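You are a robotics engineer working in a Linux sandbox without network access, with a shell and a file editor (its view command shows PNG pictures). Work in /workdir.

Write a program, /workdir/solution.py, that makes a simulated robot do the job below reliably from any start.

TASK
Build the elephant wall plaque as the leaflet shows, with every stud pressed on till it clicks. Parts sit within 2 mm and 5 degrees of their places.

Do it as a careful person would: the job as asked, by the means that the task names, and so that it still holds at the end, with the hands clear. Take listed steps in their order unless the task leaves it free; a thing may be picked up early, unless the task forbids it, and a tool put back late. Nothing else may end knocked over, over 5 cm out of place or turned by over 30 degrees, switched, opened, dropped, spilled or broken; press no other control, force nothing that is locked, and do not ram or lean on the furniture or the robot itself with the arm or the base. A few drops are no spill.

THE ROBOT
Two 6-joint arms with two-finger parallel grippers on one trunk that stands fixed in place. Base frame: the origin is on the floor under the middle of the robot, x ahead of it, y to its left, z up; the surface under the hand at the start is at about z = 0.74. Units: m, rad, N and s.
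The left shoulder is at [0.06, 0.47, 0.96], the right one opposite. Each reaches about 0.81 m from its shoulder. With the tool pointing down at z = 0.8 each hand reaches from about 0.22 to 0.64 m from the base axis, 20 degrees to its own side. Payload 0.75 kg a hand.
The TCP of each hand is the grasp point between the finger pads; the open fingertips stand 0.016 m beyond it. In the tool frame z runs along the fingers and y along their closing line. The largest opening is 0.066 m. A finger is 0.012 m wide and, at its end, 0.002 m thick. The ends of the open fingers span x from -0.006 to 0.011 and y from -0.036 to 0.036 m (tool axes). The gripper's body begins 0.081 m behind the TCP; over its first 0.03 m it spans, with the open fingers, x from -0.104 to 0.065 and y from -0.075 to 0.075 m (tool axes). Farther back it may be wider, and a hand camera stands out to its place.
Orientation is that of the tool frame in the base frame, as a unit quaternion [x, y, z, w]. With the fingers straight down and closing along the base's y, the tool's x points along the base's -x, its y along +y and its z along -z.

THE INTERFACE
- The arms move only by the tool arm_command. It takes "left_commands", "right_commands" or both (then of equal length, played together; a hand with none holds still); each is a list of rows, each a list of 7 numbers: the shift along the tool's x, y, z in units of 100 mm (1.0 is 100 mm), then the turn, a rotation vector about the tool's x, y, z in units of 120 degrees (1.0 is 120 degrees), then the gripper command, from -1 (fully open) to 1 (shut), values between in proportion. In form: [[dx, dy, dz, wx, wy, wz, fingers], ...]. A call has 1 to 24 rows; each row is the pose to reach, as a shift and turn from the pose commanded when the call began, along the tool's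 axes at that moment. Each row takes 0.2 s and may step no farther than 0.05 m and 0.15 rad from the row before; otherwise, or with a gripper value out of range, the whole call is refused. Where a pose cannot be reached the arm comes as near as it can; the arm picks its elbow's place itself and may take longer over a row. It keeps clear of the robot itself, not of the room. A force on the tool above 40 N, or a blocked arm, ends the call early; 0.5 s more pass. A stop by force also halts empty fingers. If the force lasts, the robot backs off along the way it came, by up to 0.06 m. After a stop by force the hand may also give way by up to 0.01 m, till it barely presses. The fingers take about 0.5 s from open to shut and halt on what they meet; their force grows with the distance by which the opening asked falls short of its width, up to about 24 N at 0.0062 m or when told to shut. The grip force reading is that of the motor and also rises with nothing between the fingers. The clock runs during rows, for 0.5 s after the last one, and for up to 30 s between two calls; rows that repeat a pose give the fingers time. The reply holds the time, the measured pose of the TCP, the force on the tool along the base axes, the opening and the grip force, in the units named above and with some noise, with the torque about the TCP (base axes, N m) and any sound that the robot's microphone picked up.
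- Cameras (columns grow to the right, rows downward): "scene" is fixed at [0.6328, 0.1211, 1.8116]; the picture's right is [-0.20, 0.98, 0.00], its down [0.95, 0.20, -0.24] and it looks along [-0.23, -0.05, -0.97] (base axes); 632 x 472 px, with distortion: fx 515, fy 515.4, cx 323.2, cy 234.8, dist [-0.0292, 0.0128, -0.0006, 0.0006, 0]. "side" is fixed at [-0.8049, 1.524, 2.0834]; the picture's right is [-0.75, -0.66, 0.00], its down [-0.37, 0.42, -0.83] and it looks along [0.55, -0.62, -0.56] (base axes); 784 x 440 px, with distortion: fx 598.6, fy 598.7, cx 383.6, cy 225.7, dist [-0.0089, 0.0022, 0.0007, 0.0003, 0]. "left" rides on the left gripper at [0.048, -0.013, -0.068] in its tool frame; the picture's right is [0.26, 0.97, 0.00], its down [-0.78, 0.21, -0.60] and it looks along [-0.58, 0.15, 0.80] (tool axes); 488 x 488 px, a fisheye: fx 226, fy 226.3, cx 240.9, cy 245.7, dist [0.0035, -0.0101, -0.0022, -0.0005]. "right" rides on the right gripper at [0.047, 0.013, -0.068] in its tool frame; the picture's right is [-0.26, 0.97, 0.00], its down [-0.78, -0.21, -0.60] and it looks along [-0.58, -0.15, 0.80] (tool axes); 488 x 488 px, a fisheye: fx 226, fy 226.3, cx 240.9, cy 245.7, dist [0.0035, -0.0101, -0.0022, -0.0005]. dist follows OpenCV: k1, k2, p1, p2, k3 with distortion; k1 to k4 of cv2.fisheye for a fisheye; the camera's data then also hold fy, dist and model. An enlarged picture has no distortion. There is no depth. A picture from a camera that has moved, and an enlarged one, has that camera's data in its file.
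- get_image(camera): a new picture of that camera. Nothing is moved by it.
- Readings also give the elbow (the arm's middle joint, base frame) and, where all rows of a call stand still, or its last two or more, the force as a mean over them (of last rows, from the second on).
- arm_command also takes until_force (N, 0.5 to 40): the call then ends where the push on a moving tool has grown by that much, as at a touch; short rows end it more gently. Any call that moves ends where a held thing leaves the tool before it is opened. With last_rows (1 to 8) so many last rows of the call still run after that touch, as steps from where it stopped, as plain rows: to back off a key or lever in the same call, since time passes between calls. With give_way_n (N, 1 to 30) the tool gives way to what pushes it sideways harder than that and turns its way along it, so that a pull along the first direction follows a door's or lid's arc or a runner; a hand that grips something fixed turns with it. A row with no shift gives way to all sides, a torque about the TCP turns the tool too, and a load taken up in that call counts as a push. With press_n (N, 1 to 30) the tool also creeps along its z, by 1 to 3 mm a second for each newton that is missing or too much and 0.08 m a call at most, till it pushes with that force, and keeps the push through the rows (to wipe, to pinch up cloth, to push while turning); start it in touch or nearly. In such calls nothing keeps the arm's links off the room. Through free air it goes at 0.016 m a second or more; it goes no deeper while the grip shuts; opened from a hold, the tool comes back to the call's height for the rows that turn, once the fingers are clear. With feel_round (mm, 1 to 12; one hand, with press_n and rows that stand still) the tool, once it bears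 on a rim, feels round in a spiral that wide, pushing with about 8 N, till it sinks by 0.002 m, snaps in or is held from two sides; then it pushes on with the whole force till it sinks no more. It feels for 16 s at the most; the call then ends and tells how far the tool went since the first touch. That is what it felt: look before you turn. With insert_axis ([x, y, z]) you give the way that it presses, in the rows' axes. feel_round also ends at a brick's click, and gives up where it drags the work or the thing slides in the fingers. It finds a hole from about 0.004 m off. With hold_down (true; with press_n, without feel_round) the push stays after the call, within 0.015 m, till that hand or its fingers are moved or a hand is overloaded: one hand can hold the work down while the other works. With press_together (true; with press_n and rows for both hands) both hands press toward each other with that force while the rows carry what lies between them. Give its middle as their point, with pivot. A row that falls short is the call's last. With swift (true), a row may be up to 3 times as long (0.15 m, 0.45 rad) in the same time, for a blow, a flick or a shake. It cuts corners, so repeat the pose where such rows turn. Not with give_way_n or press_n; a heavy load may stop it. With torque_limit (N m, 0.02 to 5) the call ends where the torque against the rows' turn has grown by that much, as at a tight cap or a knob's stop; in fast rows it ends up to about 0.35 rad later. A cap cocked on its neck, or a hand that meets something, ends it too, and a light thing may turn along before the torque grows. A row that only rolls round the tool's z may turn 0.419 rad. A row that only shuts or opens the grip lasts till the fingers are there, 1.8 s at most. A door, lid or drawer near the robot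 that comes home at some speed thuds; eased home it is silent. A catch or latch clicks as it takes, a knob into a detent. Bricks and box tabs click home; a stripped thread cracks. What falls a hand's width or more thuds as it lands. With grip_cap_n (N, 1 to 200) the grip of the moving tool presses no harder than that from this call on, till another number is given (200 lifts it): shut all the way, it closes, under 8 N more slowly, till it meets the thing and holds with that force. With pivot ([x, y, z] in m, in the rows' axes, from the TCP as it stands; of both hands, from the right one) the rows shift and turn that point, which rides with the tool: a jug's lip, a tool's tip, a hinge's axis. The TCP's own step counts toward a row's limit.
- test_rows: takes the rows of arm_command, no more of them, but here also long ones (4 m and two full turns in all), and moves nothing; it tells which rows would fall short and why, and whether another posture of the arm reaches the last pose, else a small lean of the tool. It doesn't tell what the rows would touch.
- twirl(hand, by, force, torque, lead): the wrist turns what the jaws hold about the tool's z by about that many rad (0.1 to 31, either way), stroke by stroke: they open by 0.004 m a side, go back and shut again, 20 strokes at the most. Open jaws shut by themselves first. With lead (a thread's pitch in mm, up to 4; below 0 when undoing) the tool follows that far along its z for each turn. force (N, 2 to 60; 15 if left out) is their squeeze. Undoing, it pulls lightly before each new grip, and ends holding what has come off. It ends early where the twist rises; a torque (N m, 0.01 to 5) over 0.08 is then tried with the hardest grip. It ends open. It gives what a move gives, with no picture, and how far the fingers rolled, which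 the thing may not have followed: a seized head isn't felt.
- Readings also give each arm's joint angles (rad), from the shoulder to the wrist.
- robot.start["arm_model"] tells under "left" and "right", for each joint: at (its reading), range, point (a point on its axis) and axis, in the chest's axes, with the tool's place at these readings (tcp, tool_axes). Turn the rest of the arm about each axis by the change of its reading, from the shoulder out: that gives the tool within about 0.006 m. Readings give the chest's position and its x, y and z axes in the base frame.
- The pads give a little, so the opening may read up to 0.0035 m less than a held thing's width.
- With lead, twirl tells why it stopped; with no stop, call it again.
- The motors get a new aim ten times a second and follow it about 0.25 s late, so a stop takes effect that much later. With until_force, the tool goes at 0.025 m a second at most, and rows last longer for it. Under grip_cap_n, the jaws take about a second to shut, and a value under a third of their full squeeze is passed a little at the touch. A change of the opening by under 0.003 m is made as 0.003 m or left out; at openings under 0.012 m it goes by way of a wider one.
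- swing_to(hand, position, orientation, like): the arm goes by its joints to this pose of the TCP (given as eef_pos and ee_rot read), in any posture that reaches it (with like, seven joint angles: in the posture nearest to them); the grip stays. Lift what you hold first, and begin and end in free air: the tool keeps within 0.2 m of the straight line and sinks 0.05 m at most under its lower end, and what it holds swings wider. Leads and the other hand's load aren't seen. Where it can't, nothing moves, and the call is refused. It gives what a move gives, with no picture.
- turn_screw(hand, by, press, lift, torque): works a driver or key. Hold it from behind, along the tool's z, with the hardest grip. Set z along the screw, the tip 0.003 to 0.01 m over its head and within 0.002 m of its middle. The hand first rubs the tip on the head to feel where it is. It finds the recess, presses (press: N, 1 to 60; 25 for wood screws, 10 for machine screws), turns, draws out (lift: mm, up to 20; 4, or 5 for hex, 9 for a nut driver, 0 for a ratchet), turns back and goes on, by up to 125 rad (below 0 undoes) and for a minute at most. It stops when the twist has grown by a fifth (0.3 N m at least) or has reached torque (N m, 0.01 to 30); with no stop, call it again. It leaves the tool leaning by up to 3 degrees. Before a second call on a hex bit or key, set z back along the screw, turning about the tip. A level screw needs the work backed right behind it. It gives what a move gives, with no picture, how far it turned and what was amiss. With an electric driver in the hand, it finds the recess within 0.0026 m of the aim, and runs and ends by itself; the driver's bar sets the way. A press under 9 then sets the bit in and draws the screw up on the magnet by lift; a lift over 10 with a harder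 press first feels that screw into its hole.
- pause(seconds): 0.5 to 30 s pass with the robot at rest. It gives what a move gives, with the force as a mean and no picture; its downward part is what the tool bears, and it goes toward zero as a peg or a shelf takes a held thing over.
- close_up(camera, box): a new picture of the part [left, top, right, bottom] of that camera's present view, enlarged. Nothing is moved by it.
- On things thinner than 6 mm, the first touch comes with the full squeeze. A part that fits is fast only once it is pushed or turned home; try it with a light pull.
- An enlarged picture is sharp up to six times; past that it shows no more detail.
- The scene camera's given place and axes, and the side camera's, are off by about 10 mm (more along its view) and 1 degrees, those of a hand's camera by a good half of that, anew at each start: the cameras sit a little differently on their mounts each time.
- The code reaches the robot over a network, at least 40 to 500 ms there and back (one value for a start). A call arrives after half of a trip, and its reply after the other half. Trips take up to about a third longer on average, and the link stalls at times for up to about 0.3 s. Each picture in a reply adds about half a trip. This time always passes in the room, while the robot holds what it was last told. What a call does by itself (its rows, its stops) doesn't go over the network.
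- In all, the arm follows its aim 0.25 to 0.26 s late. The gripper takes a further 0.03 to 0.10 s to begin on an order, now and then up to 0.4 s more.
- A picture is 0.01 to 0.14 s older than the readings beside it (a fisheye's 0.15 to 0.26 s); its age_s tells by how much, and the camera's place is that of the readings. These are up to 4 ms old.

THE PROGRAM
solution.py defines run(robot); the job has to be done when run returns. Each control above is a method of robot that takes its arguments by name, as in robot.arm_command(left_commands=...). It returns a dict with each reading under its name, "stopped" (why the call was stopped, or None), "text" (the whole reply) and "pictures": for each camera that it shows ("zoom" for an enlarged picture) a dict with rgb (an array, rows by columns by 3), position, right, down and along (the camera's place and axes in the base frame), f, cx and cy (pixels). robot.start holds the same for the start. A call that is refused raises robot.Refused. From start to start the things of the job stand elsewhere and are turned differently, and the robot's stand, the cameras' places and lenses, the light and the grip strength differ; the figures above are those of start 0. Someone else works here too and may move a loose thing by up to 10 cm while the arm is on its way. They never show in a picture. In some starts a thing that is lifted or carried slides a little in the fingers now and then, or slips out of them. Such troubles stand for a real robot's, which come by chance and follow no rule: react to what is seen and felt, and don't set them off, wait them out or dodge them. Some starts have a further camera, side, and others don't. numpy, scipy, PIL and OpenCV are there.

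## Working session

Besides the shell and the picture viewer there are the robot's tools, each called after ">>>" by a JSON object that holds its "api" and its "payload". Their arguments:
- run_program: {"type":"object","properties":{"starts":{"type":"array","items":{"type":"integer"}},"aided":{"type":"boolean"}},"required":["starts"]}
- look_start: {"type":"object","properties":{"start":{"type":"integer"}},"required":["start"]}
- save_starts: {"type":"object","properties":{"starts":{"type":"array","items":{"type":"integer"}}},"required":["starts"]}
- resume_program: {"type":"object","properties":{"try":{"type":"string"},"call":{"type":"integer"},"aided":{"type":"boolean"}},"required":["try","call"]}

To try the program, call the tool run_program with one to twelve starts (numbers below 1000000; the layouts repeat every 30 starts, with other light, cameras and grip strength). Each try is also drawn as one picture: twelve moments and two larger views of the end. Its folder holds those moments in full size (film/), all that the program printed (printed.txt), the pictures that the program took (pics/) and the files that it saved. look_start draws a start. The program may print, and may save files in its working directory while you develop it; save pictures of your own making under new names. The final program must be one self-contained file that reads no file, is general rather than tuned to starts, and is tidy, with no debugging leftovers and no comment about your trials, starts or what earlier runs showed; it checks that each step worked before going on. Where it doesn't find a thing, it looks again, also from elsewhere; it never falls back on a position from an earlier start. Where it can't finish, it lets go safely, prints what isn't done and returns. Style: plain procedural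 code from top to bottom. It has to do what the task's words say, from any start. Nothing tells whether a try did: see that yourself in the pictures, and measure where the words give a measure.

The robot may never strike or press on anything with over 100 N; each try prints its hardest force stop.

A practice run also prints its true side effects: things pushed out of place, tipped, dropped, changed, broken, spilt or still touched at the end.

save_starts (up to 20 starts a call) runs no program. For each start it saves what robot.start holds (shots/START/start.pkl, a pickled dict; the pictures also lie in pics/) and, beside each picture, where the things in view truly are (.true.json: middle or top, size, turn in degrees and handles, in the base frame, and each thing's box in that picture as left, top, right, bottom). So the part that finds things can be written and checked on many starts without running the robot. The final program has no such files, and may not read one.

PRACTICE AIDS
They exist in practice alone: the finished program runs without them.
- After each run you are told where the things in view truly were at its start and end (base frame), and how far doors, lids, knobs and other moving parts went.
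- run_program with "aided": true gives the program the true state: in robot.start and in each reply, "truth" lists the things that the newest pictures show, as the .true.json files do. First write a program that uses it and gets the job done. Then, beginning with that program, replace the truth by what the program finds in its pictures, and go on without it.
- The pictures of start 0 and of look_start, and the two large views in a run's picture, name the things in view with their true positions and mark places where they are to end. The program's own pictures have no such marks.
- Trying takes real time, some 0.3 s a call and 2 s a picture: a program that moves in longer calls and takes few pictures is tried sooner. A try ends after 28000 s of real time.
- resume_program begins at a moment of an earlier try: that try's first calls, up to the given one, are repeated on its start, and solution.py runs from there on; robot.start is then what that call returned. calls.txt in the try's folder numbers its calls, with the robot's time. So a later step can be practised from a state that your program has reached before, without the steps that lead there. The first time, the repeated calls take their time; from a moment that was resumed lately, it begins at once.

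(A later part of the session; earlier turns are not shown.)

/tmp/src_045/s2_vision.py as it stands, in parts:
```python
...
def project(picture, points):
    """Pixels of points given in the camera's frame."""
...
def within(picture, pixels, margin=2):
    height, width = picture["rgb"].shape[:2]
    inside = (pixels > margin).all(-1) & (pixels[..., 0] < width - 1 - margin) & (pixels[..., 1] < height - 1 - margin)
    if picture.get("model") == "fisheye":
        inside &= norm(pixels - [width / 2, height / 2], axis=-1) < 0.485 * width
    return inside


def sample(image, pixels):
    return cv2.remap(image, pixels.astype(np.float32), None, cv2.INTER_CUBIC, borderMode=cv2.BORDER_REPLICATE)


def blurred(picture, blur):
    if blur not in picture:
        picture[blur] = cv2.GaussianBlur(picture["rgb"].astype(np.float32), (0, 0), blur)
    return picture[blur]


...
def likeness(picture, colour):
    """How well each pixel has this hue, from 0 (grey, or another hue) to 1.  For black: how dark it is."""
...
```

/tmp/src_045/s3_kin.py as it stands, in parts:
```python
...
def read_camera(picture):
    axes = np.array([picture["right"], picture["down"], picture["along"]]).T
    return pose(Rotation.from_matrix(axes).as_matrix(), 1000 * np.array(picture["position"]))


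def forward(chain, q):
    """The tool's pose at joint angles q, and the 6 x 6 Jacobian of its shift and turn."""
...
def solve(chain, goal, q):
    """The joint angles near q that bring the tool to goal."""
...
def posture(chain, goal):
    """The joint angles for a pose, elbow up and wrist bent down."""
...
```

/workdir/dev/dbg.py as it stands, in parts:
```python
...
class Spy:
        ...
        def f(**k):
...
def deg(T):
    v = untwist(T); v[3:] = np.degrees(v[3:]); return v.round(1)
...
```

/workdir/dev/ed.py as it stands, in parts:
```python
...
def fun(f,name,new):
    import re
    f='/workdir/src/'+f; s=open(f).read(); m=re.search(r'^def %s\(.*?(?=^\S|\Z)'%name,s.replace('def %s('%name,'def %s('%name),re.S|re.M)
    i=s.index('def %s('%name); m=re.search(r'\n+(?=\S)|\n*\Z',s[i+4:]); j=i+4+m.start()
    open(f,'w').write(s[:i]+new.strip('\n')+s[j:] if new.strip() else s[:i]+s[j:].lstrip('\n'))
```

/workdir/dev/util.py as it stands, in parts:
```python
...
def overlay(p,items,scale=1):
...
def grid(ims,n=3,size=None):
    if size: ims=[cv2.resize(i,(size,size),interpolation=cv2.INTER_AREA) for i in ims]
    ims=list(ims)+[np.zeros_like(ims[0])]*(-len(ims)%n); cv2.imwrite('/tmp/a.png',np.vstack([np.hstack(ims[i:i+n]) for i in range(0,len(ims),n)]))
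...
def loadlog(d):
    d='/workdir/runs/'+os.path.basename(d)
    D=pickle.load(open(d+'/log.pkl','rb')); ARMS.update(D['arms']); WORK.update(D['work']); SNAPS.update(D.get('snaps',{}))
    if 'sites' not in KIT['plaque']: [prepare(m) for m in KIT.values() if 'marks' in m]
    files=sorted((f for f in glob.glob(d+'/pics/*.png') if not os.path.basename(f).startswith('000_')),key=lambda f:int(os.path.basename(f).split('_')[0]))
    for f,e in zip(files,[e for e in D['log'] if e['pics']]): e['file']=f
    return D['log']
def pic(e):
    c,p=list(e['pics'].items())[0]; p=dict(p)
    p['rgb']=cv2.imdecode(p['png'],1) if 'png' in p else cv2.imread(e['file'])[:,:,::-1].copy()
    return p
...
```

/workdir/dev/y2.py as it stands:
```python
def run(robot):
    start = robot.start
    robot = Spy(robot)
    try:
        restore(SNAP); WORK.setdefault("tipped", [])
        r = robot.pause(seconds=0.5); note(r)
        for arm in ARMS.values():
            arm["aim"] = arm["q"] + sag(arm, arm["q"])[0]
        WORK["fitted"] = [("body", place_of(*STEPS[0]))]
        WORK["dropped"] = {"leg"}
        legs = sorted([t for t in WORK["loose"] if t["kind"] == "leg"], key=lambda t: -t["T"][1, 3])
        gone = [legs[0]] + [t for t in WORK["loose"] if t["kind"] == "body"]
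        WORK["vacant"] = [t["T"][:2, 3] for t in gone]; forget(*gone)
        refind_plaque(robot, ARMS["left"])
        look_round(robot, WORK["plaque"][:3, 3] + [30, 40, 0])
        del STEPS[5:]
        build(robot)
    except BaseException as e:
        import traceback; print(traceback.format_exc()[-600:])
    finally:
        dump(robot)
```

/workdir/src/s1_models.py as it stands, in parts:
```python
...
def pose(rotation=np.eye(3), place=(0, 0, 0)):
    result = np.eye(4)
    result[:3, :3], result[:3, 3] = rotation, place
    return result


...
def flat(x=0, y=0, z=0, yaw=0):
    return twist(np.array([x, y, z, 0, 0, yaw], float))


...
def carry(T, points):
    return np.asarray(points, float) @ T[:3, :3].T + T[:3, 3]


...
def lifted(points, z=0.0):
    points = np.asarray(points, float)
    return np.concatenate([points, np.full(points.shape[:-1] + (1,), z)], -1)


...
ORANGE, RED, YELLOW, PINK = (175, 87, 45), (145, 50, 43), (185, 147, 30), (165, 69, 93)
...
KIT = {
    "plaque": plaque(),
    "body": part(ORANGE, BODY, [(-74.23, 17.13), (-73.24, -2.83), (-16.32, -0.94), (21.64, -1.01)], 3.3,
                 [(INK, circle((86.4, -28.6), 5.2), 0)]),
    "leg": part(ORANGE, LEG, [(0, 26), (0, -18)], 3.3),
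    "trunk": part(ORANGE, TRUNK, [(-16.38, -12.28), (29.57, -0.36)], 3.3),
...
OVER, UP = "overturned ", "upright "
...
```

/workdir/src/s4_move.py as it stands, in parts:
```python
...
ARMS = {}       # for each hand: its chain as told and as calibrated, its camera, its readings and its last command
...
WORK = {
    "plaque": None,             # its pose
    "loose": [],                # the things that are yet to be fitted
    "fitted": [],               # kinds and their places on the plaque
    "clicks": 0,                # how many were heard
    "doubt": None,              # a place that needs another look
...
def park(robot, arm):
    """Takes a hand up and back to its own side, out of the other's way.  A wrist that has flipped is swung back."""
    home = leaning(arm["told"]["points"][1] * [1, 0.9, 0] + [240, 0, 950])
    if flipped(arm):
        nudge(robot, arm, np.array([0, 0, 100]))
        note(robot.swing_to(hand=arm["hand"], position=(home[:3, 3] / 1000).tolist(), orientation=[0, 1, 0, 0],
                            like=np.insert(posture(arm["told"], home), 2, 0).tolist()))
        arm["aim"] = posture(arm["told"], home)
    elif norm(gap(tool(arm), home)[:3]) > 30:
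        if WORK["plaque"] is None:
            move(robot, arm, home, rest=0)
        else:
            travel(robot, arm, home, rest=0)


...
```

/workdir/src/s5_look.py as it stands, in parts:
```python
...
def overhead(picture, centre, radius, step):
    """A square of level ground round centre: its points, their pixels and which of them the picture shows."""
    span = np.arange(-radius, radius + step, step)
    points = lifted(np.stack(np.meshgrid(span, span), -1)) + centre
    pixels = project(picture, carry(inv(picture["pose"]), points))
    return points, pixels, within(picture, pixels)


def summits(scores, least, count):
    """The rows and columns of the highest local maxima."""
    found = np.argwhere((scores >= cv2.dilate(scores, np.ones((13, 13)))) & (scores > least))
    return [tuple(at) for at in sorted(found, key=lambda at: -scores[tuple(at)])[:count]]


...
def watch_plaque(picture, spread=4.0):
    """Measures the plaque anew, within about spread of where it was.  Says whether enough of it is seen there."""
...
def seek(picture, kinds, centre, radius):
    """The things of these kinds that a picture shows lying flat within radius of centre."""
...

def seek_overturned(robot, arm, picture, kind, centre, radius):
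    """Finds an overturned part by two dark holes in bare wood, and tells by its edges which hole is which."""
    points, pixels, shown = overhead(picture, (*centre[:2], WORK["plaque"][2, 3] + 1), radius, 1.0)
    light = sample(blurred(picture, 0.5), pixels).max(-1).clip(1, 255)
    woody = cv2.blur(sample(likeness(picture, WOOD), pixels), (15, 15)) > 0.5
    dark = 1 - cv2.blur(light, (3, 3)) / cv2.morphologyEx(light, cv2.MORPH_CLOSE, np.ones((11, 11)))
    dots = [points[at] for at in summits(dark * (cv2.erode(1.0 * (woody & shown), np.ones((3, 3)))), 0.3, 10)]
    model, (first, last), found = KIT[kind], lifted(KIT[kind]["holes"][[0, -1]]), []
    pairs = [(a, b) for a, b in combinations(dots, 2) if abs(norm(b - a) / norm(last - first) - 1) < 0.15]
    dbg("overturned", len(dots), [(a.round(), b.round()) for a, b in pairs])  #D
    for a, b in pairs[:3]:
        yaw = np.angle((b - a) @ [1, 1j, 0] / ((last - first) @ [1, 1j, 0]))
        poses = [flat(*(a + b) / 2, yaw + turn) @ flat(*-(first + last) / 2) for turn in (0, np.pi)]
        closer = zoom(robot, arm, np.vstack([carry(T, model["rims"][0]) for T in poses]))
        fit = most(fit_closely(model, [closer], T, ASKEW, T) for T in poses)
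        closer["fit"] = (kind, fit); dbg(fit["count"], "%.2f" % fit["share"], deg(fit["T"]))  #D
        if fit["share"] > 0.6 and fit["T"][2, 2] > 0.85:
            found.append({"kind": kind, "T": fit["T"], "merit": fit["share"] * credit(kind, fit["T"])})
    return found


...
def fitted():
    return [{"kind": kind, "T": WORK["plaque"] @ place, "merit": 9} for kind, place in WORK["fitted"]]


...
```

```bash
cd /workdir; grep -v 'plaque \|lined up\|overhang\|TIME\|wriggle\|^\[[0-9]*\] measure\|HEARD' runs/050_start129/dbg.txt | cut -c1-190 | head -120
```

```text
[7] overturned 10 [(array([189., 319., 749.]), array([189., 274., 749.])), (array([390., 356., 749.]), array([350., 359., 749.])), (array([308., 361., 749.]), array([350., 359., 749.]))]
[8] 46 0.28 [ 187.4  302.2  750.6  -16.7   -6.8 -175.4]
[9] 86 0.71 [372.  363.2 753.9  -8.    4.9  84.3]
[10] 87 0.68 [334.9 365.7 753.4  -8.3   5.3  84.1]
[10] look round [379.12 194.86 747.66] tru0.92 ear0.89 how0.84 hea0.84 leg0.82 leg0.81 clo0.80 leg0.72 yel0.84 yel0.81 yel0.80 yel0.78 mir0.73 mir0.73 mir0.72 mir0.72 ove0.71 mir0.39 bla0.33
[10] PLAN leg right 4.8 -17.0 [102.7  73.3  10.    0.    0.   30. ] at [ 0. 17.] -89
[15] TROUBLE the leg isn't where it was
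[21] look round [ 233.89 -155.45  747.66] tru0.92 ear0.89 how0.84 hea0.84 leg0.81 clo0.80 leg0.76 leg0.72 yel0.84 yel0.81 yel0.80 yel0.78 mir0.73 mir0.73 mir0.72 mir0.72 ove0.71 mir0.39 bla0
[21] PLAN leg right 4.5 -9.0 [102.7  88.   10.    0.    0.   60. ] at [0. 7.] -89
[30] sink s354 17.0/0.9/3 12.1/1.0/2 5.9/1.3/2 0.6/1.3/3
[31] picked leg left 0.6 width 21.0/21.7
[36] shifted 367 0.53 [-0.5  0.6  0.2 -0.2 -0.1  0. ]
[41] sink s573 16.5/2.3/2 10.7/2.5/2 3.6/1.7/2 0.1/1.6/3
[44] PLAN leg left 0.2 -9.0 final at [0. 7.] -89
[55] sink s479 16.8/0.7/2 11.8/0.8/2 7.3/1.3/3 1.3/0.6/3 -0.7/0.6/3
[56] picked leg left -0.7 width 21.0/21.7
[71] sink s465 28.0/3.7/17
[74] STUCK [30.46 27.55] [-3.8  0.1 28.7  3.8  0.5  0.1]
[83] sink s483 26.1/4.1/18
[86] STUCK [24.29 25.87] [-4.4 -0.6 25.2 -2.1  0.6 -0.3]
[95] sink s465 25.6/3.9/21
[98] STUCK [23.87 25.77] [-3.6 -1.2 25.  -2.5 -0.1  0.3]
[104] sink s451 24.2/2.0/24
[107] STUCK [24.73 24.25] [-2.1 -1.5 24.4  0.6  0.3  0.6]
[110] sink s452 24.4/1.7/23
[113] STUCK [24.72 24.45] [-1.3 -1.1 24.6  0.4  0.   0.6]
[116] sink s452 24.4/2.3/28
[119] STUCK [24.51 24.38] [-1.4 -1.1 24.4  0.2  0.   0.3]
[119] TROUBLE the leg doesn't go on its pins
[128] sink s488 3.0/8.9/3 1.7/4.8/2 1.8/3.3/2 1.8/1.9/2 0.4/1.4/3
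[133] look round [372.62 203.98 747.81] tru0.92 ear0.89 how0.84 hea0.84 leg0.81 clo0.80 leg0.76 leg0.72 yel0.84 yel0.81 yel0.80 yel0.78 mir0.73 mir0.73 mir0.72 mir0.72 ove0.71 mir0.39 bla0.3
[133] PLAN leg left 0.1 0.0 final at [0. 2.] 91
[143] sink s447 17.3/1.4/3 12.8/1.4/4 8.9/2.2/6 8.8/2.1/8
[143] TROUBLE the fingers don't get down beside the leg
[151] look round [428.07 234.21 747.81] tru0.92 ear0.89 how0.84 hea0.84 clo0.80 leg0.76 leg0.75 leg0.72 yel0.84 yel0.81 yel0.80 yel0.78 mir0.73 mir0.73 mir0.72 mir0.72 ove0.71 mir0.39 bla0.3
[151] PLAN leg left 0.4 0.0 final at [ 0. 10.] 91
[164] sink s452 15.6/1.8/3 11.5/1.0/2 8.5/2.3/4 8.0/2.2/2 2.7/2.5/4 0.3/2.0/2
[165] picked leg left 0.3 width 22.0/22.4
[175] sink s425 25.7/2.0/6 23.4/3.1/10
[178] STUCK [23.48 25.03] [-2.   2.4 24.4 -2.   0.6  0.2]
[182] sink s418 23.3/0.9/6 23.3/1.5/9
[185] STUCK [23.65 23.4 ] [-0.2  1.  23.5  0.3  0.4  0.2]
[189] sink s420 23.9/2.0/5 23.5/0.5/11
[192] STUCK [23.99 23.87] [-0.4 -0.3 23.9  0.2 -0.2  0. ]
[196] sink s420 23.7/0.3/6 23.2/1.3/10
[199] STUCK [23.81 23.8 ] [-1.2  0.2 23.8  0.   0.1 -0.3]
[203] sink s420 23.4/2.1/8 23.2/3.0/12
[206] STUCK [23.8  23.57] [-1.9  0.9 23.7  0.3  0.5  0. ]
[210] sink s420 23.5/1.5/6 23.1/1.9/12
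[213] STUCK [23.8  23.69] [-1.7  0.8 23.7  0.1  0.4 -0. ]
[213] TROUBLE the leg doesn't go on its pins
[217] shifted 289 0.47 [ 0.4 -0.1 -0.   0.   0.2 -0.1]
[219] sink s416 16.8/2.0/8
[219] TROUBLE the leg can't be laid down there
[222] shifted 405 0.62 [ 0.1  0.2 -0.3  0.   0.   0.1]
[224] sink s537 21.6/3.8/13
[224] TROUBLE the leg can't be laid down there
[227] shifted 344 0.34 [  0.5   1.5 -10.9  -0.8  -5.   -0.4]
[239] sink s464 13.0/0.9/-3 12.1/3.1/2 7.6/2.8/3 5.0/0.7/2 0.1/0.7/2
[244] look round [373.32 203.38 747.7 ] tru0.92 ear0.89 how0.84 hea0.84 clo0.80 leg0.76 leg0.75 leg0.72 yel0.84 yel0.81 yel0.80 yel0.78 mir0.73 mir0.73 mir0.72 mir0.72 ove0.71 mir0.39 bla0.3
[244] PLAN leg left 0.4 -17.0 final at [ 1. -2.] 91
[253] sink s453 16.8/0.7/4 12.3/0.3/3 5.2/0.9/2 -0.6/1.0/2
[254] picked leg left -0.6 width 21.2/21.7
[265] sink s390 24.3/0.2/3 23.8/2.5/8 23.2/4.1/12
[268] STUCK [24.2  22.62] [-2.7  1.9 23.3  2.   1.2  0.2]
[272] sink s395 23.9/0.8/2 23.5/2.1/8
[275] STUCK [24.24 23.88] [-0.6  1.  24.   0.5 -0.2 -0.2]
[279] sink s394 23.9/1.5/3 23.7/2.9/8
[282] STUCK [24.01 23.63] [-1.2  1.5 23.8  0.5  0.2  0.2]
[286] sink s395 23.9/0.9/4 23.3/2.3/10
[289] STUCK [24.14 22.65] [-1.3  0.7 23.3  1.9  0.5 -0.3]
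[297] sink s399 22.2/0.8/3 19.7/0.1/3 13.5/0.9/3 6.5/1.1/3 1.2/1.3/4 0.1/1.4/4
[302] CHECK leg [0.35 0.3 ] [0.44 0.15]
[302] PLAN leg right 4.7 -17.0 [102.7  73.3  10.    0.    0.   30. ] at [0. 9.] -89
[312] sink s460 17.1/1.0/3 12.6/0.6/4 6.0/0.6/3 -0.6/0.7/3
[313] picked leg left -0.6 width 21.2/21.7
[318] shifted 258 0.50 [-0.2 -0.  -0.   0.1  0.2 -0. ]
[324] sink s554 16.0/2.0/2 8.5/0.8/3 4.8/1.6/3 1.0/1.5/3 -0.3/1.3/5
[327] PLAN leg left 0.2 -9.0 final at [0. 7.] -89
[337] sink s473 15.6/1.1/2 12.2/0.7/3 7.2/0.4/3 -0.1/0.2/3
[338] picked leg left -0.1 width 21.0/21.7
[342] STOPPED stopped in row 12 (left hand): the held thing left the tool; the commanded pose is now the measured one
[342] TROUBLE the left arm didn't get to its goal (stopped in row 12 (left hand): the held thing left the tool; the commanded pose is now the measured one)
[347] look round [334.9  199.17 747.98] tru0.92 ear0.89 how0.84 hea0.84 leg0.81 clo0.80 leg0.72 yel0.84 yel0.81 yel0.80 yel0.78 mir0.73 mir0.73 mir0.72 mir0.72 ove0.71 mir0.39 bla0.33
[347] PLAN leg left 0.1 0.0 final at [0. 2.] 91
[361] sink s447 20.5/3.7/2 14.0/2.6/2 12.6/1.7/3 12.3/1.8/3 11.0/1.1/1 6.7/0.8/4 1.1/0.8/2 -0.5/0.8/3
[362] picked leg left -0.5 width 21.2/21.7
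[377] sink s413 23.2/3.4/12
[380] STUCK [30.31 22.7 ] [-3.4 -2.4 25.7 10.   0.2  0.3]
[389] TROUBLE the leg has slipped
[393] shifted 428 0.60 [ 0.9 -0.6  1.2 -0.  -0.4 -0.3]
[400] sink s423 8.7/4.0/4 5.5/3.3/7 5.3/2.6/6 4.1/2.1/5 1.4/1.4/7 1.0/2.0/8
[405] PLAN leg left 0.1 0.0 final at [0. 2.] 91
[415] sink s477 14.6/2.0/2 13.8/1.4/2 7.9/2.2/3 0.9/1.4/3 -0.2/1.2/3
[416] picked leg left -0.2 width 21.2/21.7
[432] sink s388 24.7/1.0/3 20.3/1.5/3 19.5/0.5/3 14.3/0.4/3 12.5/0.4/3 5.8/0.7/4 0.2/0.7/3
[437] CHECK leg [0.14 0.26] [0.14 0.39]
[437] PLAN leg right 4.5 -9.0 [102.7  88.   10.    0.    0.   60. ] at [0. 7.] -89
[448] sink s318 16.2/0.5/3 12.6/0.5/2 6.3/0.3/4 1.3/0.3/3 -1.1/0.4/4
[449] picked leg left -1.1 width 21.0/21.7
[454] shifted 340 0.49 [ 0.2 -0.1  0.1 -0.2  0.1 -0. ]
[459] sink s574 16.2/0.9/3 7.5/1.2/3 4.1/1.8/3 -1.0/2.3/3
[462] PLAN leg left 0.2 -9.0 final at [0. 7.] -89
[474] sink s478 18.1/1.9/3 13.1/2.2/2 12.0/1.5/2 10.2/0.4/2 6.9/0.8/3 0.3/0.4/4
[475] picked leg left 0.3 width 21.0/21.7
[496] sink s390 24.9/1.6/3 20.8/1.0/3 19.6/0.9/3 18.6/0.8/2 18.5/0.9/2 17.8/1.2/2 17.4/1.5/2 17.3/1.4/2 17.4/1.8/1 17.0/2.6/4 16.9/2.2/4 15.0/1.5/8 13.4/1.0/9
[499] STUCK [10.28 17.1 ] [ 0.3  0.2 14.2 -8.9 -0.8  0.2]
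[509] sink s362 22.7/0.9/2 21.5/0.9/3 20.6/0.7/2 20.1/0.5/3 14.1/0.4/2 13.2/0.4/4 4.8/0.2/3 0.5/0.4/4
[514] CHECK leg [-0.14 -0.42] [0.51 0.58]
[514] TURN overturned leg left 3.2 [372.  363.2 753.9  -8.    4.9  84.3]
[517] TROUBLE the overturned leg isn't where it was
[524] overturned 10 [(array([474., 272., 749.]), array([426., 269., 749.])), (array([377., 264., 749.]), array([426., 269., 749.]))]
[525] 56 0.34 [452.1 272.3 749.4   2.9  -4.8  95. ]
[526] 53 0.32 [393.4 266.8 750.8  -2.8  10.4 -86. ]
[526] look round [371.97 363.16 748.09] tru0.92 ear0.89 how0.84 hea0.84 clo0.80 yel0.84 yel0.81 yel0.80 yel0.78 mir0.73 mir0.73 mir0.72 mir0.72 upr0.58 upr0.56 mir0.39 bla0.33 leg0.16
[526] TURN upright leg left 5.8 [242.6 249.1 751.1  -0.    0.   95.6]
[540] sink s293 17.2/1.4/3 12.9/2.3/3 12.7/3.1/2 12.4/3.1/1 11.7/1.7/1 11.5/1.5/2 7.3/1.7/5 7.1/2.1/18
[540] TROUBLE the fingers don't get down beside the upright leg
[546] overturned 10 [(array([337., 360., 749.]), array([310., 328., 749.])), (array([162.,  82., 749.]), array([161., 124., 749.]))]
[547] 37 0.21 [326.3 345.4 747.7  -8.   -8.  142. ]
```

View /workdir/runs/050_start129/film.png

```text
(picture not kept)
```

```bash
cd /workdir && cat dev/show.py | head -20; grep -n 'TURN\|TROUBLE\|picked' runs/050_start129/dbg.txt | tail -32 | cut -c1-130; S=330 python dev/show.py 050_start129 7,9,10,517,524,529,530,533 4
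```

```text
from util import *
# show.py run calls [n]: pictures of these calls (a-b,c,...) with fits
S=int(os.environ.get("S",400)); ims=[]
args=sys.argv[1:]; n=int(args.pop()) if len(args)%2 else 3
for run,calls in zip(args[::2],args[1::2]):
    L=loadlog(run); want=[i for c in calls.split(',') for i in range(int(c.split('-')[0]),int(c.split('-')[-1])+1)]
    for i in want:
        e=L[i-1] if i<=len(L) else None
        if e and e['pics']:
            p=pic(e); items=[]
            if 'fit' in p and not os.environ.get('RAW'): items=[(KIT[p['fit'][0]],p['fit'][1])]
            im=overlay(p,items); im=cv2.resize(im,(S,S),interpolation=cv2.INTER_AREA); cv2.putText(im,str(i),(5,20),0,.7,(0,255,255),2); ims.append(im)
grid(ims,n)
256:[342] TROUBLE the left arm didn't get to its goal (stopped in row 12 (left hand): the held thing left the tool; the commanded 
263:[362] picked leg left -0.5 width 21.2/21.7
290:[389] TROUBLE the leg has slipped
300:[416] picked leg left -0.2 width 21.2/21.7
316:[449] picked leg left -1.1 width 21.0/21.7
327:[475] picked leg left 0.3 width 21.0/21.7
348:[514] TURN overturned leg left 3.2 [372.  363.2 753.9  -8.    4.9  84.3]
350:[517] TROUBLE the overturned leg isn't where it was
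355:[526] TURN upright leg left 5.8 [242.6 249.1 751.1  -0.    0.   95.6]
359:[540] TROUBLE the fingers don't get down beside the upright leg
375:[563] TURN upright leg left inf [143.  471.6 748.2   0.   -0.   -2.5]
376:[563] TROUBLE no hand can take the upright leg
378:[566] TROUBLE the left arm didn't get to its goal (it is out of reach)
388:[579] TURN overturned leg left inf [137.6 423.9 753.6  13.5   6.6 179. ]
389:[579] TROUBLE no hand can take the overturned leg
391:[582] TROUBLE the left arm didn't get to its goal (it is out of reach)
404:[597] TURN overturned leg left 1.9 [606.5 272.7 750.   20.7 -23.5   3.3]
407:[601] TROUBLE the overturned leg isn't where it was
412:[610] TURN upright leg left 1.3 [492.6 226.2 750.6  -0.    0.    5.7]
416:[618] TROUBLE the left arm was stopped on its way down
437:[648] TURN overturned leg left 3.2 [625.3 286.4 757.7  10.4 -28.   -6.8]
440:[653] TROUBLE the overturned leg isn't where it was
447:[668] TURN upright leg left 2.0 [491.8 220.8 750.7  -0.    0.    5.1]
451:[681] TROUBLE the fingers don't get down beside the upright leg
473:[712] TURN upright leg left 2.0 [366.9  94.6 771.5   0.    0.  -77.4]
475:[717] TROUBLE the upright leg isn't where it was
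477:[720] TURN upright leg left inf [465.7  49.7 749.5   0.    0.  -83.9]
478:[720] TROUBLE no hand can take the upright leg
480:[722] TURN upright leg left inf [ 169.9 -204.9  749.2    0.     0.     7. ]
481:[722] TROUBLE no hand can take the upright leg
497:[748] TURN upright leg left inf [144.6 491.8 749.4  -0.   -0.   -1.4]
498:[748] TROUBLE no hand can take the upright leg
```

View /tmp/a.png

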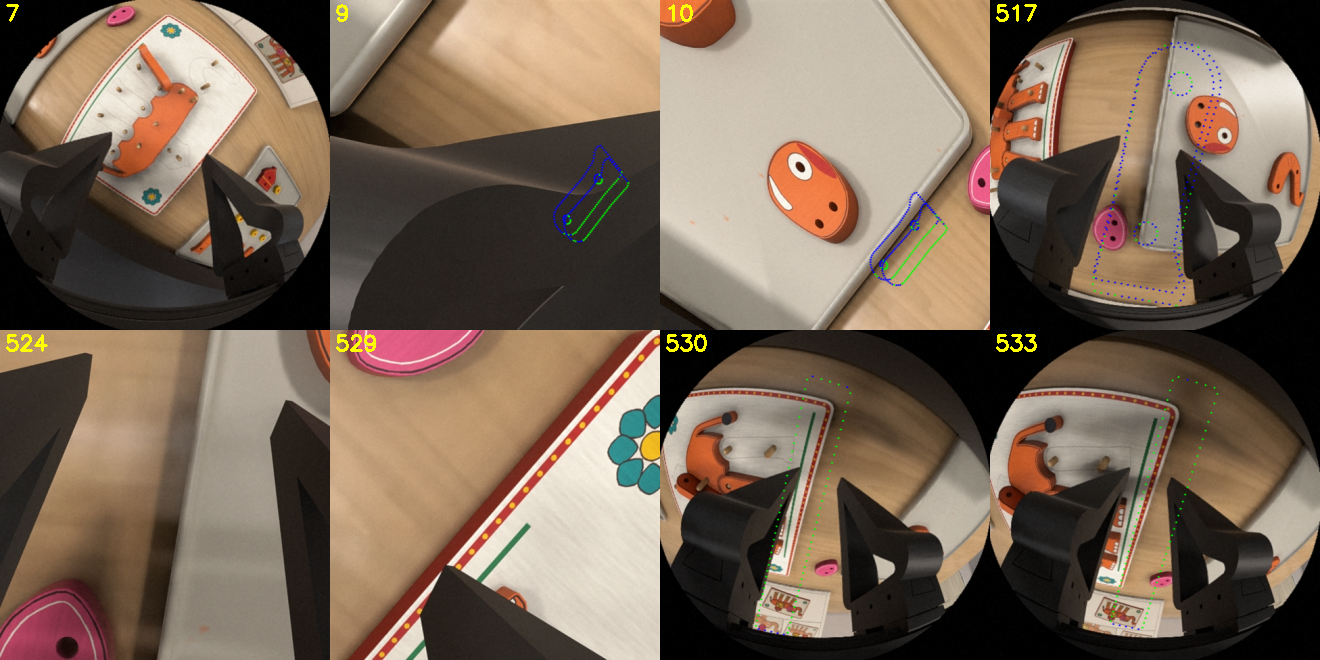

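```bash
cd /workdir && ls runs/050_start129/pics | grep png | head -8 | tr '\n' ' '; sed -i 's|    for f,e in zip(files,\[e for e in D\[.log.\] if e\[.pics.\]\]): e\[.file.\]=f|    es=[e for e in D["log"] if e["pics"]]\n    for f,e in zip(files[len(files)-len(es):],es): e["file"]=f|' dev/util.py && cat > /tmp/t14.py <<'E'
import sys; sys.path.insert(0,'/workdir/dev')
from util import *
L=loadlog('050_start129')
def prof(p,kind,T,colour=None):
    m=KIT[kind]; inner=m['edge']-2.5*m['outward'][:,:2]
    px=project(p,carry(inv(p['pose'])@T,lifted(inner))); ok=within(p,px)
    if ok.sum()<5: return np.zeros(3)
    return np.percentile(sample(likeness(p,colour or m['colour']),px[None])[0][ok],[10,25,50])
for i,e in enumerate(L):
    if e['pics']:
        p=list(e['pics'].values())[0]
        if 'fit' in p and p['fit'][0].startswith((OVER,UP)) and p['fit'][1]['share']>0.55:
            p=pic(e); k,f=p['fit']; print(i+1,k[:2],'%.2f'%f['share'],deg(f['T'])[:3],prof(p,k,f['T']),prof(p,k,f['T'],RED) if k[0]=='u' else '')
WORK['fitted']=WORK['fitted'][:1]; WORK['missed']=[]
for i in (7,133,151,244,347,524,546,609):
    j=max(k for k in range(i) if L[k]['name']=='get_image'); p=pic(L[j]); WORK['plaque']=L[j]['plaque']
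    for t in seek(p,[UP+'leg'],WORK['plaque'][:3,3],250): print(j+1,deg(t['T'])[[0,1,2,5]],'%.2f'%t['merit'],prof(p,UP+'leg',t['T']),prof(p,UP+'leg',t['T'],RED))
E
python /tmp/t14.py
```

```text
1000_left.png 1001_zoom.png 1003_left.png 1004_zoom.png 1006_left.png 1007_zoom.png 1009_left.png 1010_zoom.png 9 ov 0.71 [372.  363.2 753.9] [0.24 0.25 0.26] 
10 ov 0.68 [334.9 365.7 753.4] [0.25 0.26 0.29] 
530 up 0.97 [244.5 240.1 752.6] [0.09 0.1  0.12] [0.07 0.08 0.1 ]
533 up 0.99 [244.8 239.7 751.8] [0.09 0.1  0.15] [0.07 0.08 0.12]
553 ov 0.67 [106.1 339.8 743. ] [0.24 0.29 0.35] 
579 ov 0.67 [137.6 423.9 753.6] [-0.02  0.09  0.34] 
597 ov 0.73 [606.5 272.7 750. ] [0.   0.33 0.38] 
614 up 0.84 [495.6 220.9 745.3] [0.24 0.36 0.52] [0.19 0.3  0.41]
617 up 0.86 [493.2 221.5 749. ] [0.33 0.37 0.65] [0.3  0.34 0.75]
643 ov 0.66 [622.1 259.7 750.8] [0.   0.17 0.31] 
644 ov 0.55 [608.8 263.  751.1] [0.   0.   0.35] 
648 ov 0.63 [625.3 286.4 757.7] [0.01 0.33 0.4 ] 
672 up 0.78 [494.3 224.3 750.5] [0.42 0.48 0.55] [0.33 0.37 0.42]
675 up 0.75 [495.3 221.8 752.5] [0.42 0.49 0.55] [0.33 0.38 0.43]
748 ov 0.63 [650.9 285.7 753.8] [0.   0.33 0.42] 
7 [387.6 205.8 768.9 -15.1] 0.76 [0.82 0.85 0.9 ] [0.67 0.69 0.71]
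151 [387.6 209.2 770.2 165.1] 0.83 [0.84 0.89 0.93] [0.7  0.74 0.75]
524 [243.  249.2 751.4  95.5] 0.58 [0.44 0.48 0.61] [0.39 0.43 0.53]
524 [272.7 251.8 750.9  95.2] 0.56 [0.44 0.47 0.61] [0.4  0.42 0.55]
524 [292.2 253.5 750.9  95.4] 0.56 [0.45 0.47 0.64] [0.39 0.43 0.58]
```

```bash
cd /workdir && cat > /tmp/t15.py <<'E'
import sys; sys.path.insert(0,'/workdir/dev')
from util import *
L=loadlog('050_start129'); ims=[]
for i in (133,151,244,347,405,712):
    j=max(k for k in range(i) if L[k]['name']=='get_image'); p=pic(L[j]); P=L[j]['plaque']
    c=project(p,carry(inv(p['pose']),P[:3,3])).clip(120,367).astype(int)
    im=cv2.resize(p['rgb'][c[1]-120:c[1]+120,c[0]-120:c[0]+120,::-1],(440,440),interpolation=cv2.INTER_CUBIC); cv2.putText(im,str(j+1),(5,20),0,.7,(0,255,255),2); ims.append(im)
grid(ims,3)
E
python /tmp/t15.py
```

```text
(no output)
```

View /tmp/a.png

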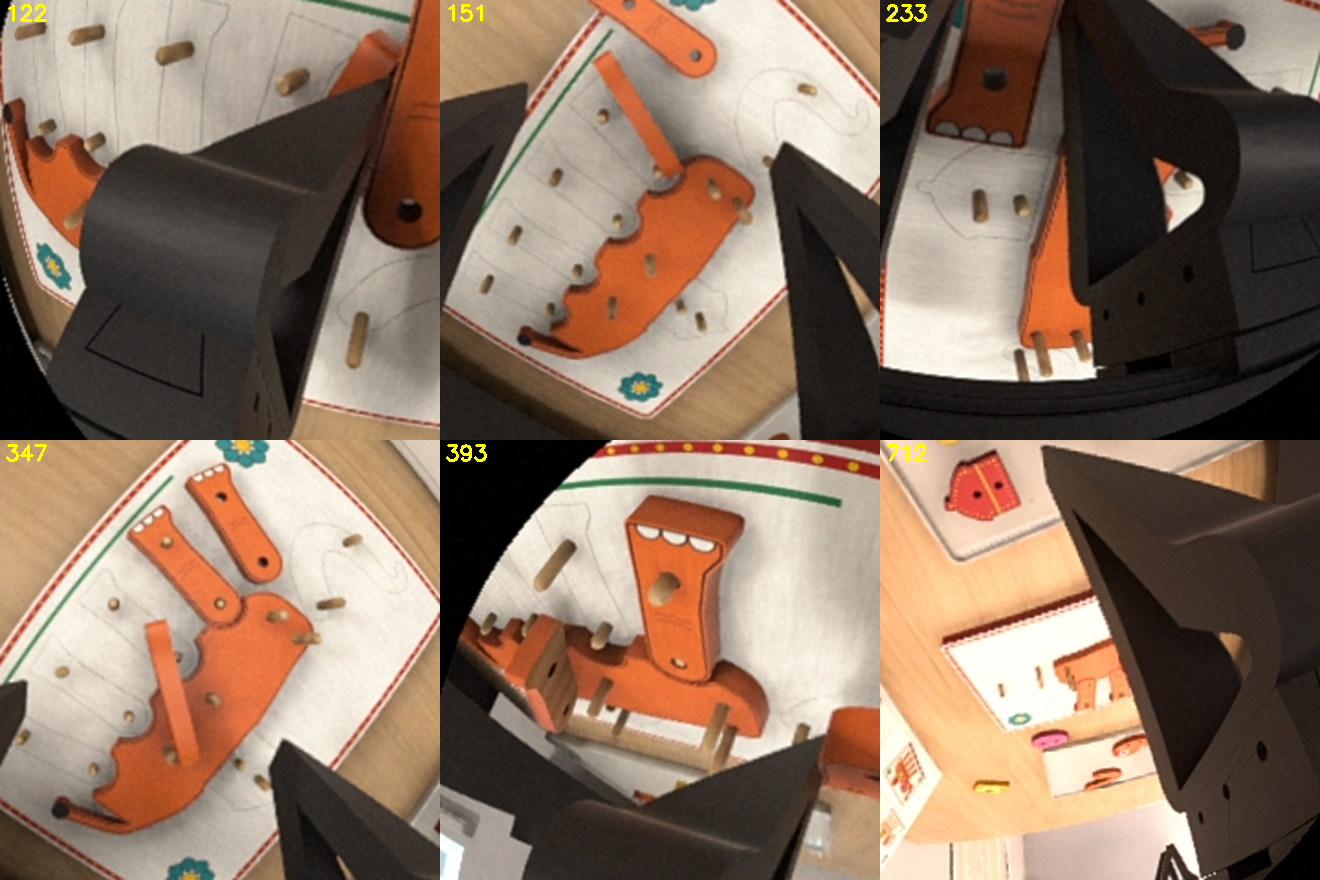

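```bash
cd /workdir/dev && cat > e_.py <<'E'
from ed import *
fun('s5_look.py','seek_overturned','''
def edge_hints(picture, kind, centre, radius):
    """Places where a part's outline would lie along edges that no fitted part explains: a score and a pose."""
    model, yaws, found = KIT[kind], np.radians(np.arange(0, 360, 6)), []
    half = int(norm(model["edge"], axis=1).max()) + 2
    for ground in (-6, 8):
        level = (*centre[:2], WORK["plaque"][2, 3] + ground + model["thick"])
        points, pixels, shown = overhead(picture, level, radius + half, 1.0)
        free = np.ones(picture["rgb"].shape[:2], np.float32)
        for other in fitted():
            rims = project(picture, carry(inv(picture["pose"]) @ other["T"], KIT[other["kind"]]["rims"]))
            cv2.polylines(free, list(rims.astype(np.int32)), True, 0.3, 4)
        down, right = np.gradient(np.sqrt(sample(blurred(picture, 0.5), pixels).clip(0) + 8), axis=(0, 1))
        edges = ((right + 1j * down) ** 2).sum(-1)
        edges = edges / (np.abs(edges) + 0.02) * sample(free, pixels) * shown
        like = (sample(likeness(picture, model["colour"]), pixels) * shown - 0.45).clip(0, 0.25) * 4
        scores = []
        for yaw in yaws:
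            turn, kernel = np.exp(1j * yaw), np.zeros((3, 2 * half + 1, 2 * half + 1), np.float32)
            across = (model["outward"] @ [1, 1j, 0] * turn) ** 2
            for layer, inset, weights in ((0, 0, across.real), (1, 0, across.imag), (2, 3, 1)):
                spots = (model["edge"] - inset * model["outward"][:, :2]) @ [1, 1j] * turn + (half + 0.5) * (1 + 1j)
                np.add.at(kernel[layer], (spots.imag.astype(int), spots.real.astype(int)), weights / len(spots))
            real, imag, inside = map(cv2.filter2D, (edges.real, edges.imag, like), [-1] * 3, kernel)
            scores.append(cv2.GaussianBlur(real + imag, (0, 0), 0.7) * inside)
        best = np.max(scores, 0) * (norm(points[..., :2] - centre[:2], axis=-1) < radius)
        found += [(best[at], flat(*points[at], yaws[np.argmax([score[at] for score in scores])]))
                  for at in summits(best, 0.2, 4)]
    return sorted(found, key=lambda hint: -hint[0])


def painted(picture, kind, T):
    """Whether a thing at T has its own colour nearly all round, just inside its edge."""
    inner = lifted(KIT[kind]["edge"]) - 3 * KIT[kind]["outward"]
    pixels = project(picture, carry(inv(picture["pose"]) @ T, inner))
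    return np.percentile(sample(likeness(picture, KIT[kind]["colour"]), pixels[None]), 30) > 0.6
''')
E
cp ../src/s5_look.py /tmp/s5_before_edges.py; python e_.py; cd ..; cat > /tmp/t16.py <<'E'
import sys; sys.path.insert(0,'/workdir/dev')
from util import *
L=loadlog('050_start129'); F=list(WORK['fitted']); ims=[]
def show(p,c):
    out=[]
    for kind in ('leg',OVER+'leg',UP+'leg'):
        t=time.time(); h=edge_hints(p,kind,c,110)
        print('  ',kind[:3],' '.join('%.2f%s'%(s,deg(T)[[0,1,2,5]].round()) for s,T in h[:4]),'%.1fs'%(time.time()-t))
        out+=[(s,kind,T) for s,T in h[:2]]
    out.sort(key=lambda o:-o[0])
    im=overlay(p,[(KIT[k],dict(T=T,outline=1,good=range(999) if n==0 else [])) for n,(s,k,T) in list(enumerate(out[:3]))[::-1]],2)
    x,y=2*project(p,carry(inv(p['pose']),c)).clip(110,377).astype(int); ims.append(im[y-220:y+220,x-220:x+220])
for i,n in ((7,1),(151,1),(347,2)):
    j=max(k for k in range(i) if L[k]['name']=='get_image'); p=pic(L[j]); WORK['plaque']=L[j]['plaque']; WORK['fitted']=F[:n]; print(i); show(p,WORK['plaque'][:3,3]+[10,20,0])
d='/workdir/runs/045_start129/pics/'; arm=ARMS['left']
def load(n):
    j=json.load(open(d+n+'.json')); p=dict(arm['lens']); p.update({k:j[k] for k in ('position','right','down','along')}); p['rgb']=cv2.imread(d+n+'.png')[:,:,::-1].copy()
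    T=read_camera(p)@inv(arm['mount']); q=solve(arm['told'],T,posture(arm['told'],T)); p['pose']=forward(arm['true'],q)[0]@arm['camera']; return p
WORK['fitted']=F[:1]
for n in ('602_left','465_left','807_left'):
    print(n); p=load(n); watch_plaque(p); show(p,WORK['plaque'][:3,3]+[10,20,0])
grid(ims,3)
E
python /tmp/t16.py
```

```text
7
   leg 0.25[385. 210. 752. 168.] 0.24[382. 198. 752. -12.] 0.23[393. 204. 766. -12.] 0.23[392. 197. 752. -12.] 1.3s
   ove 0.40[410. 272. 766.  96.] 0.37[308. 266. 752.  96.] 0.37[320. 267. 752.  96.] 0.35[318. 263. 766.  96.] 1.3s
   upr 0.73[387. 206. 765. 162.] 0.72[385. 204. 779. 162.] 0.29[333. 244. 779.  96.] 0.28[343. 245. 779.  96.] 1.3s
151
   leg 0.74[ 428.  236.  752. -174.] 0.67[ 427.  234.  766. -174.] 0.27[391. 202. 752. -12.] 0.26[393. 206. 766. 162.] 1.3s
   ove 0.24[369. 270. 752. -84.] 0.24[ 355.  282.  766. -126.] 0.24[364. 266. 766. 102.] 0.24[358. 268. 752. 102.] 1.3s
   upr 0.74[388. 208. 765. 168.] 0.65[389. 210. 779. 168.] 0.29[390. 252. 779.  96.] 0.28[420. 234. 765.   6.] 1.3s
347
   leg 0.75[414. 200. 752. 168.] 0.71[408. 202. 766. 168.] 0.32[375. 198. 752. 180.] 0.30[327. 144. 752. 150.] 1.4s
   ove 0.40[410. 270. 766.  96.] 0.35[325. 266. 752.  96.] 0.35[305. 264. 752.  96.] 0.35[316. 265. 752.  96.] 1.3s
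   upr 0.77[316. 161. 766. 150.] 0.76[317. 165. 780. 150.] 0.37[401. 205. 766. 168.] 0.28[364. 249. 766.  96.] 1.3s
602_left
   leg  1.3s
   ove 0.77[ 401.  212.  766. -174.] 0.77[ 403.  211.  752. -174.] 0.34[354. 269. 752.  96.] 0.34[385. 270. 766.  96.] 1.3s
   upr 0.27[374. 250. 780.  96.] 0.27[368. 252. 766.  96.] 0.23[384. 251. 780.  96.] 0.23[391. 254. 766.  96.] 1.2s
465_left
   leg 0.26[348. 126. 766. -84.] 0.26[347. 134. 752. -90.] 0.23[320. 158. 752.   6.] 0.21[322. 146. 766.   6.] 1.3s
   ove 0.54[328. 274. 766.   0.] 0.49[415. 256. 766.  96.] 0.48[424. 258. 766.  96.] 0.38[381. 270. 766.   0.] 1.3s
   upr 0.30[319. 150. 765.   0.] 0.30[322. 140. 779.   0.] 0.28[316. 126. 765.   0.] 0.26[363. 114. 765. 102.] 1.2s
807_left
   leg 0.62[ 269.  124.  752. -144.] 0.58[ 263.  129.  766. -144.] 0.54[403. 207. 752. -24.] 0.45[381. 198. 766. -30.] 1.3s
   ove 0.49[381. 262. 766.  96.] 0.49[390. 263. 766.  96.] 0.49[407. 264. 766.  96.] 0.46[418. 265. 766.  96.] 1.3s
   upr 0.71[407. 211. 765. 150.] 0.66[385. 203. 779. 150.] 0.42[348. 157. 765. 102.] 0.38[320. 150. 765. 108.] 1.3s
```

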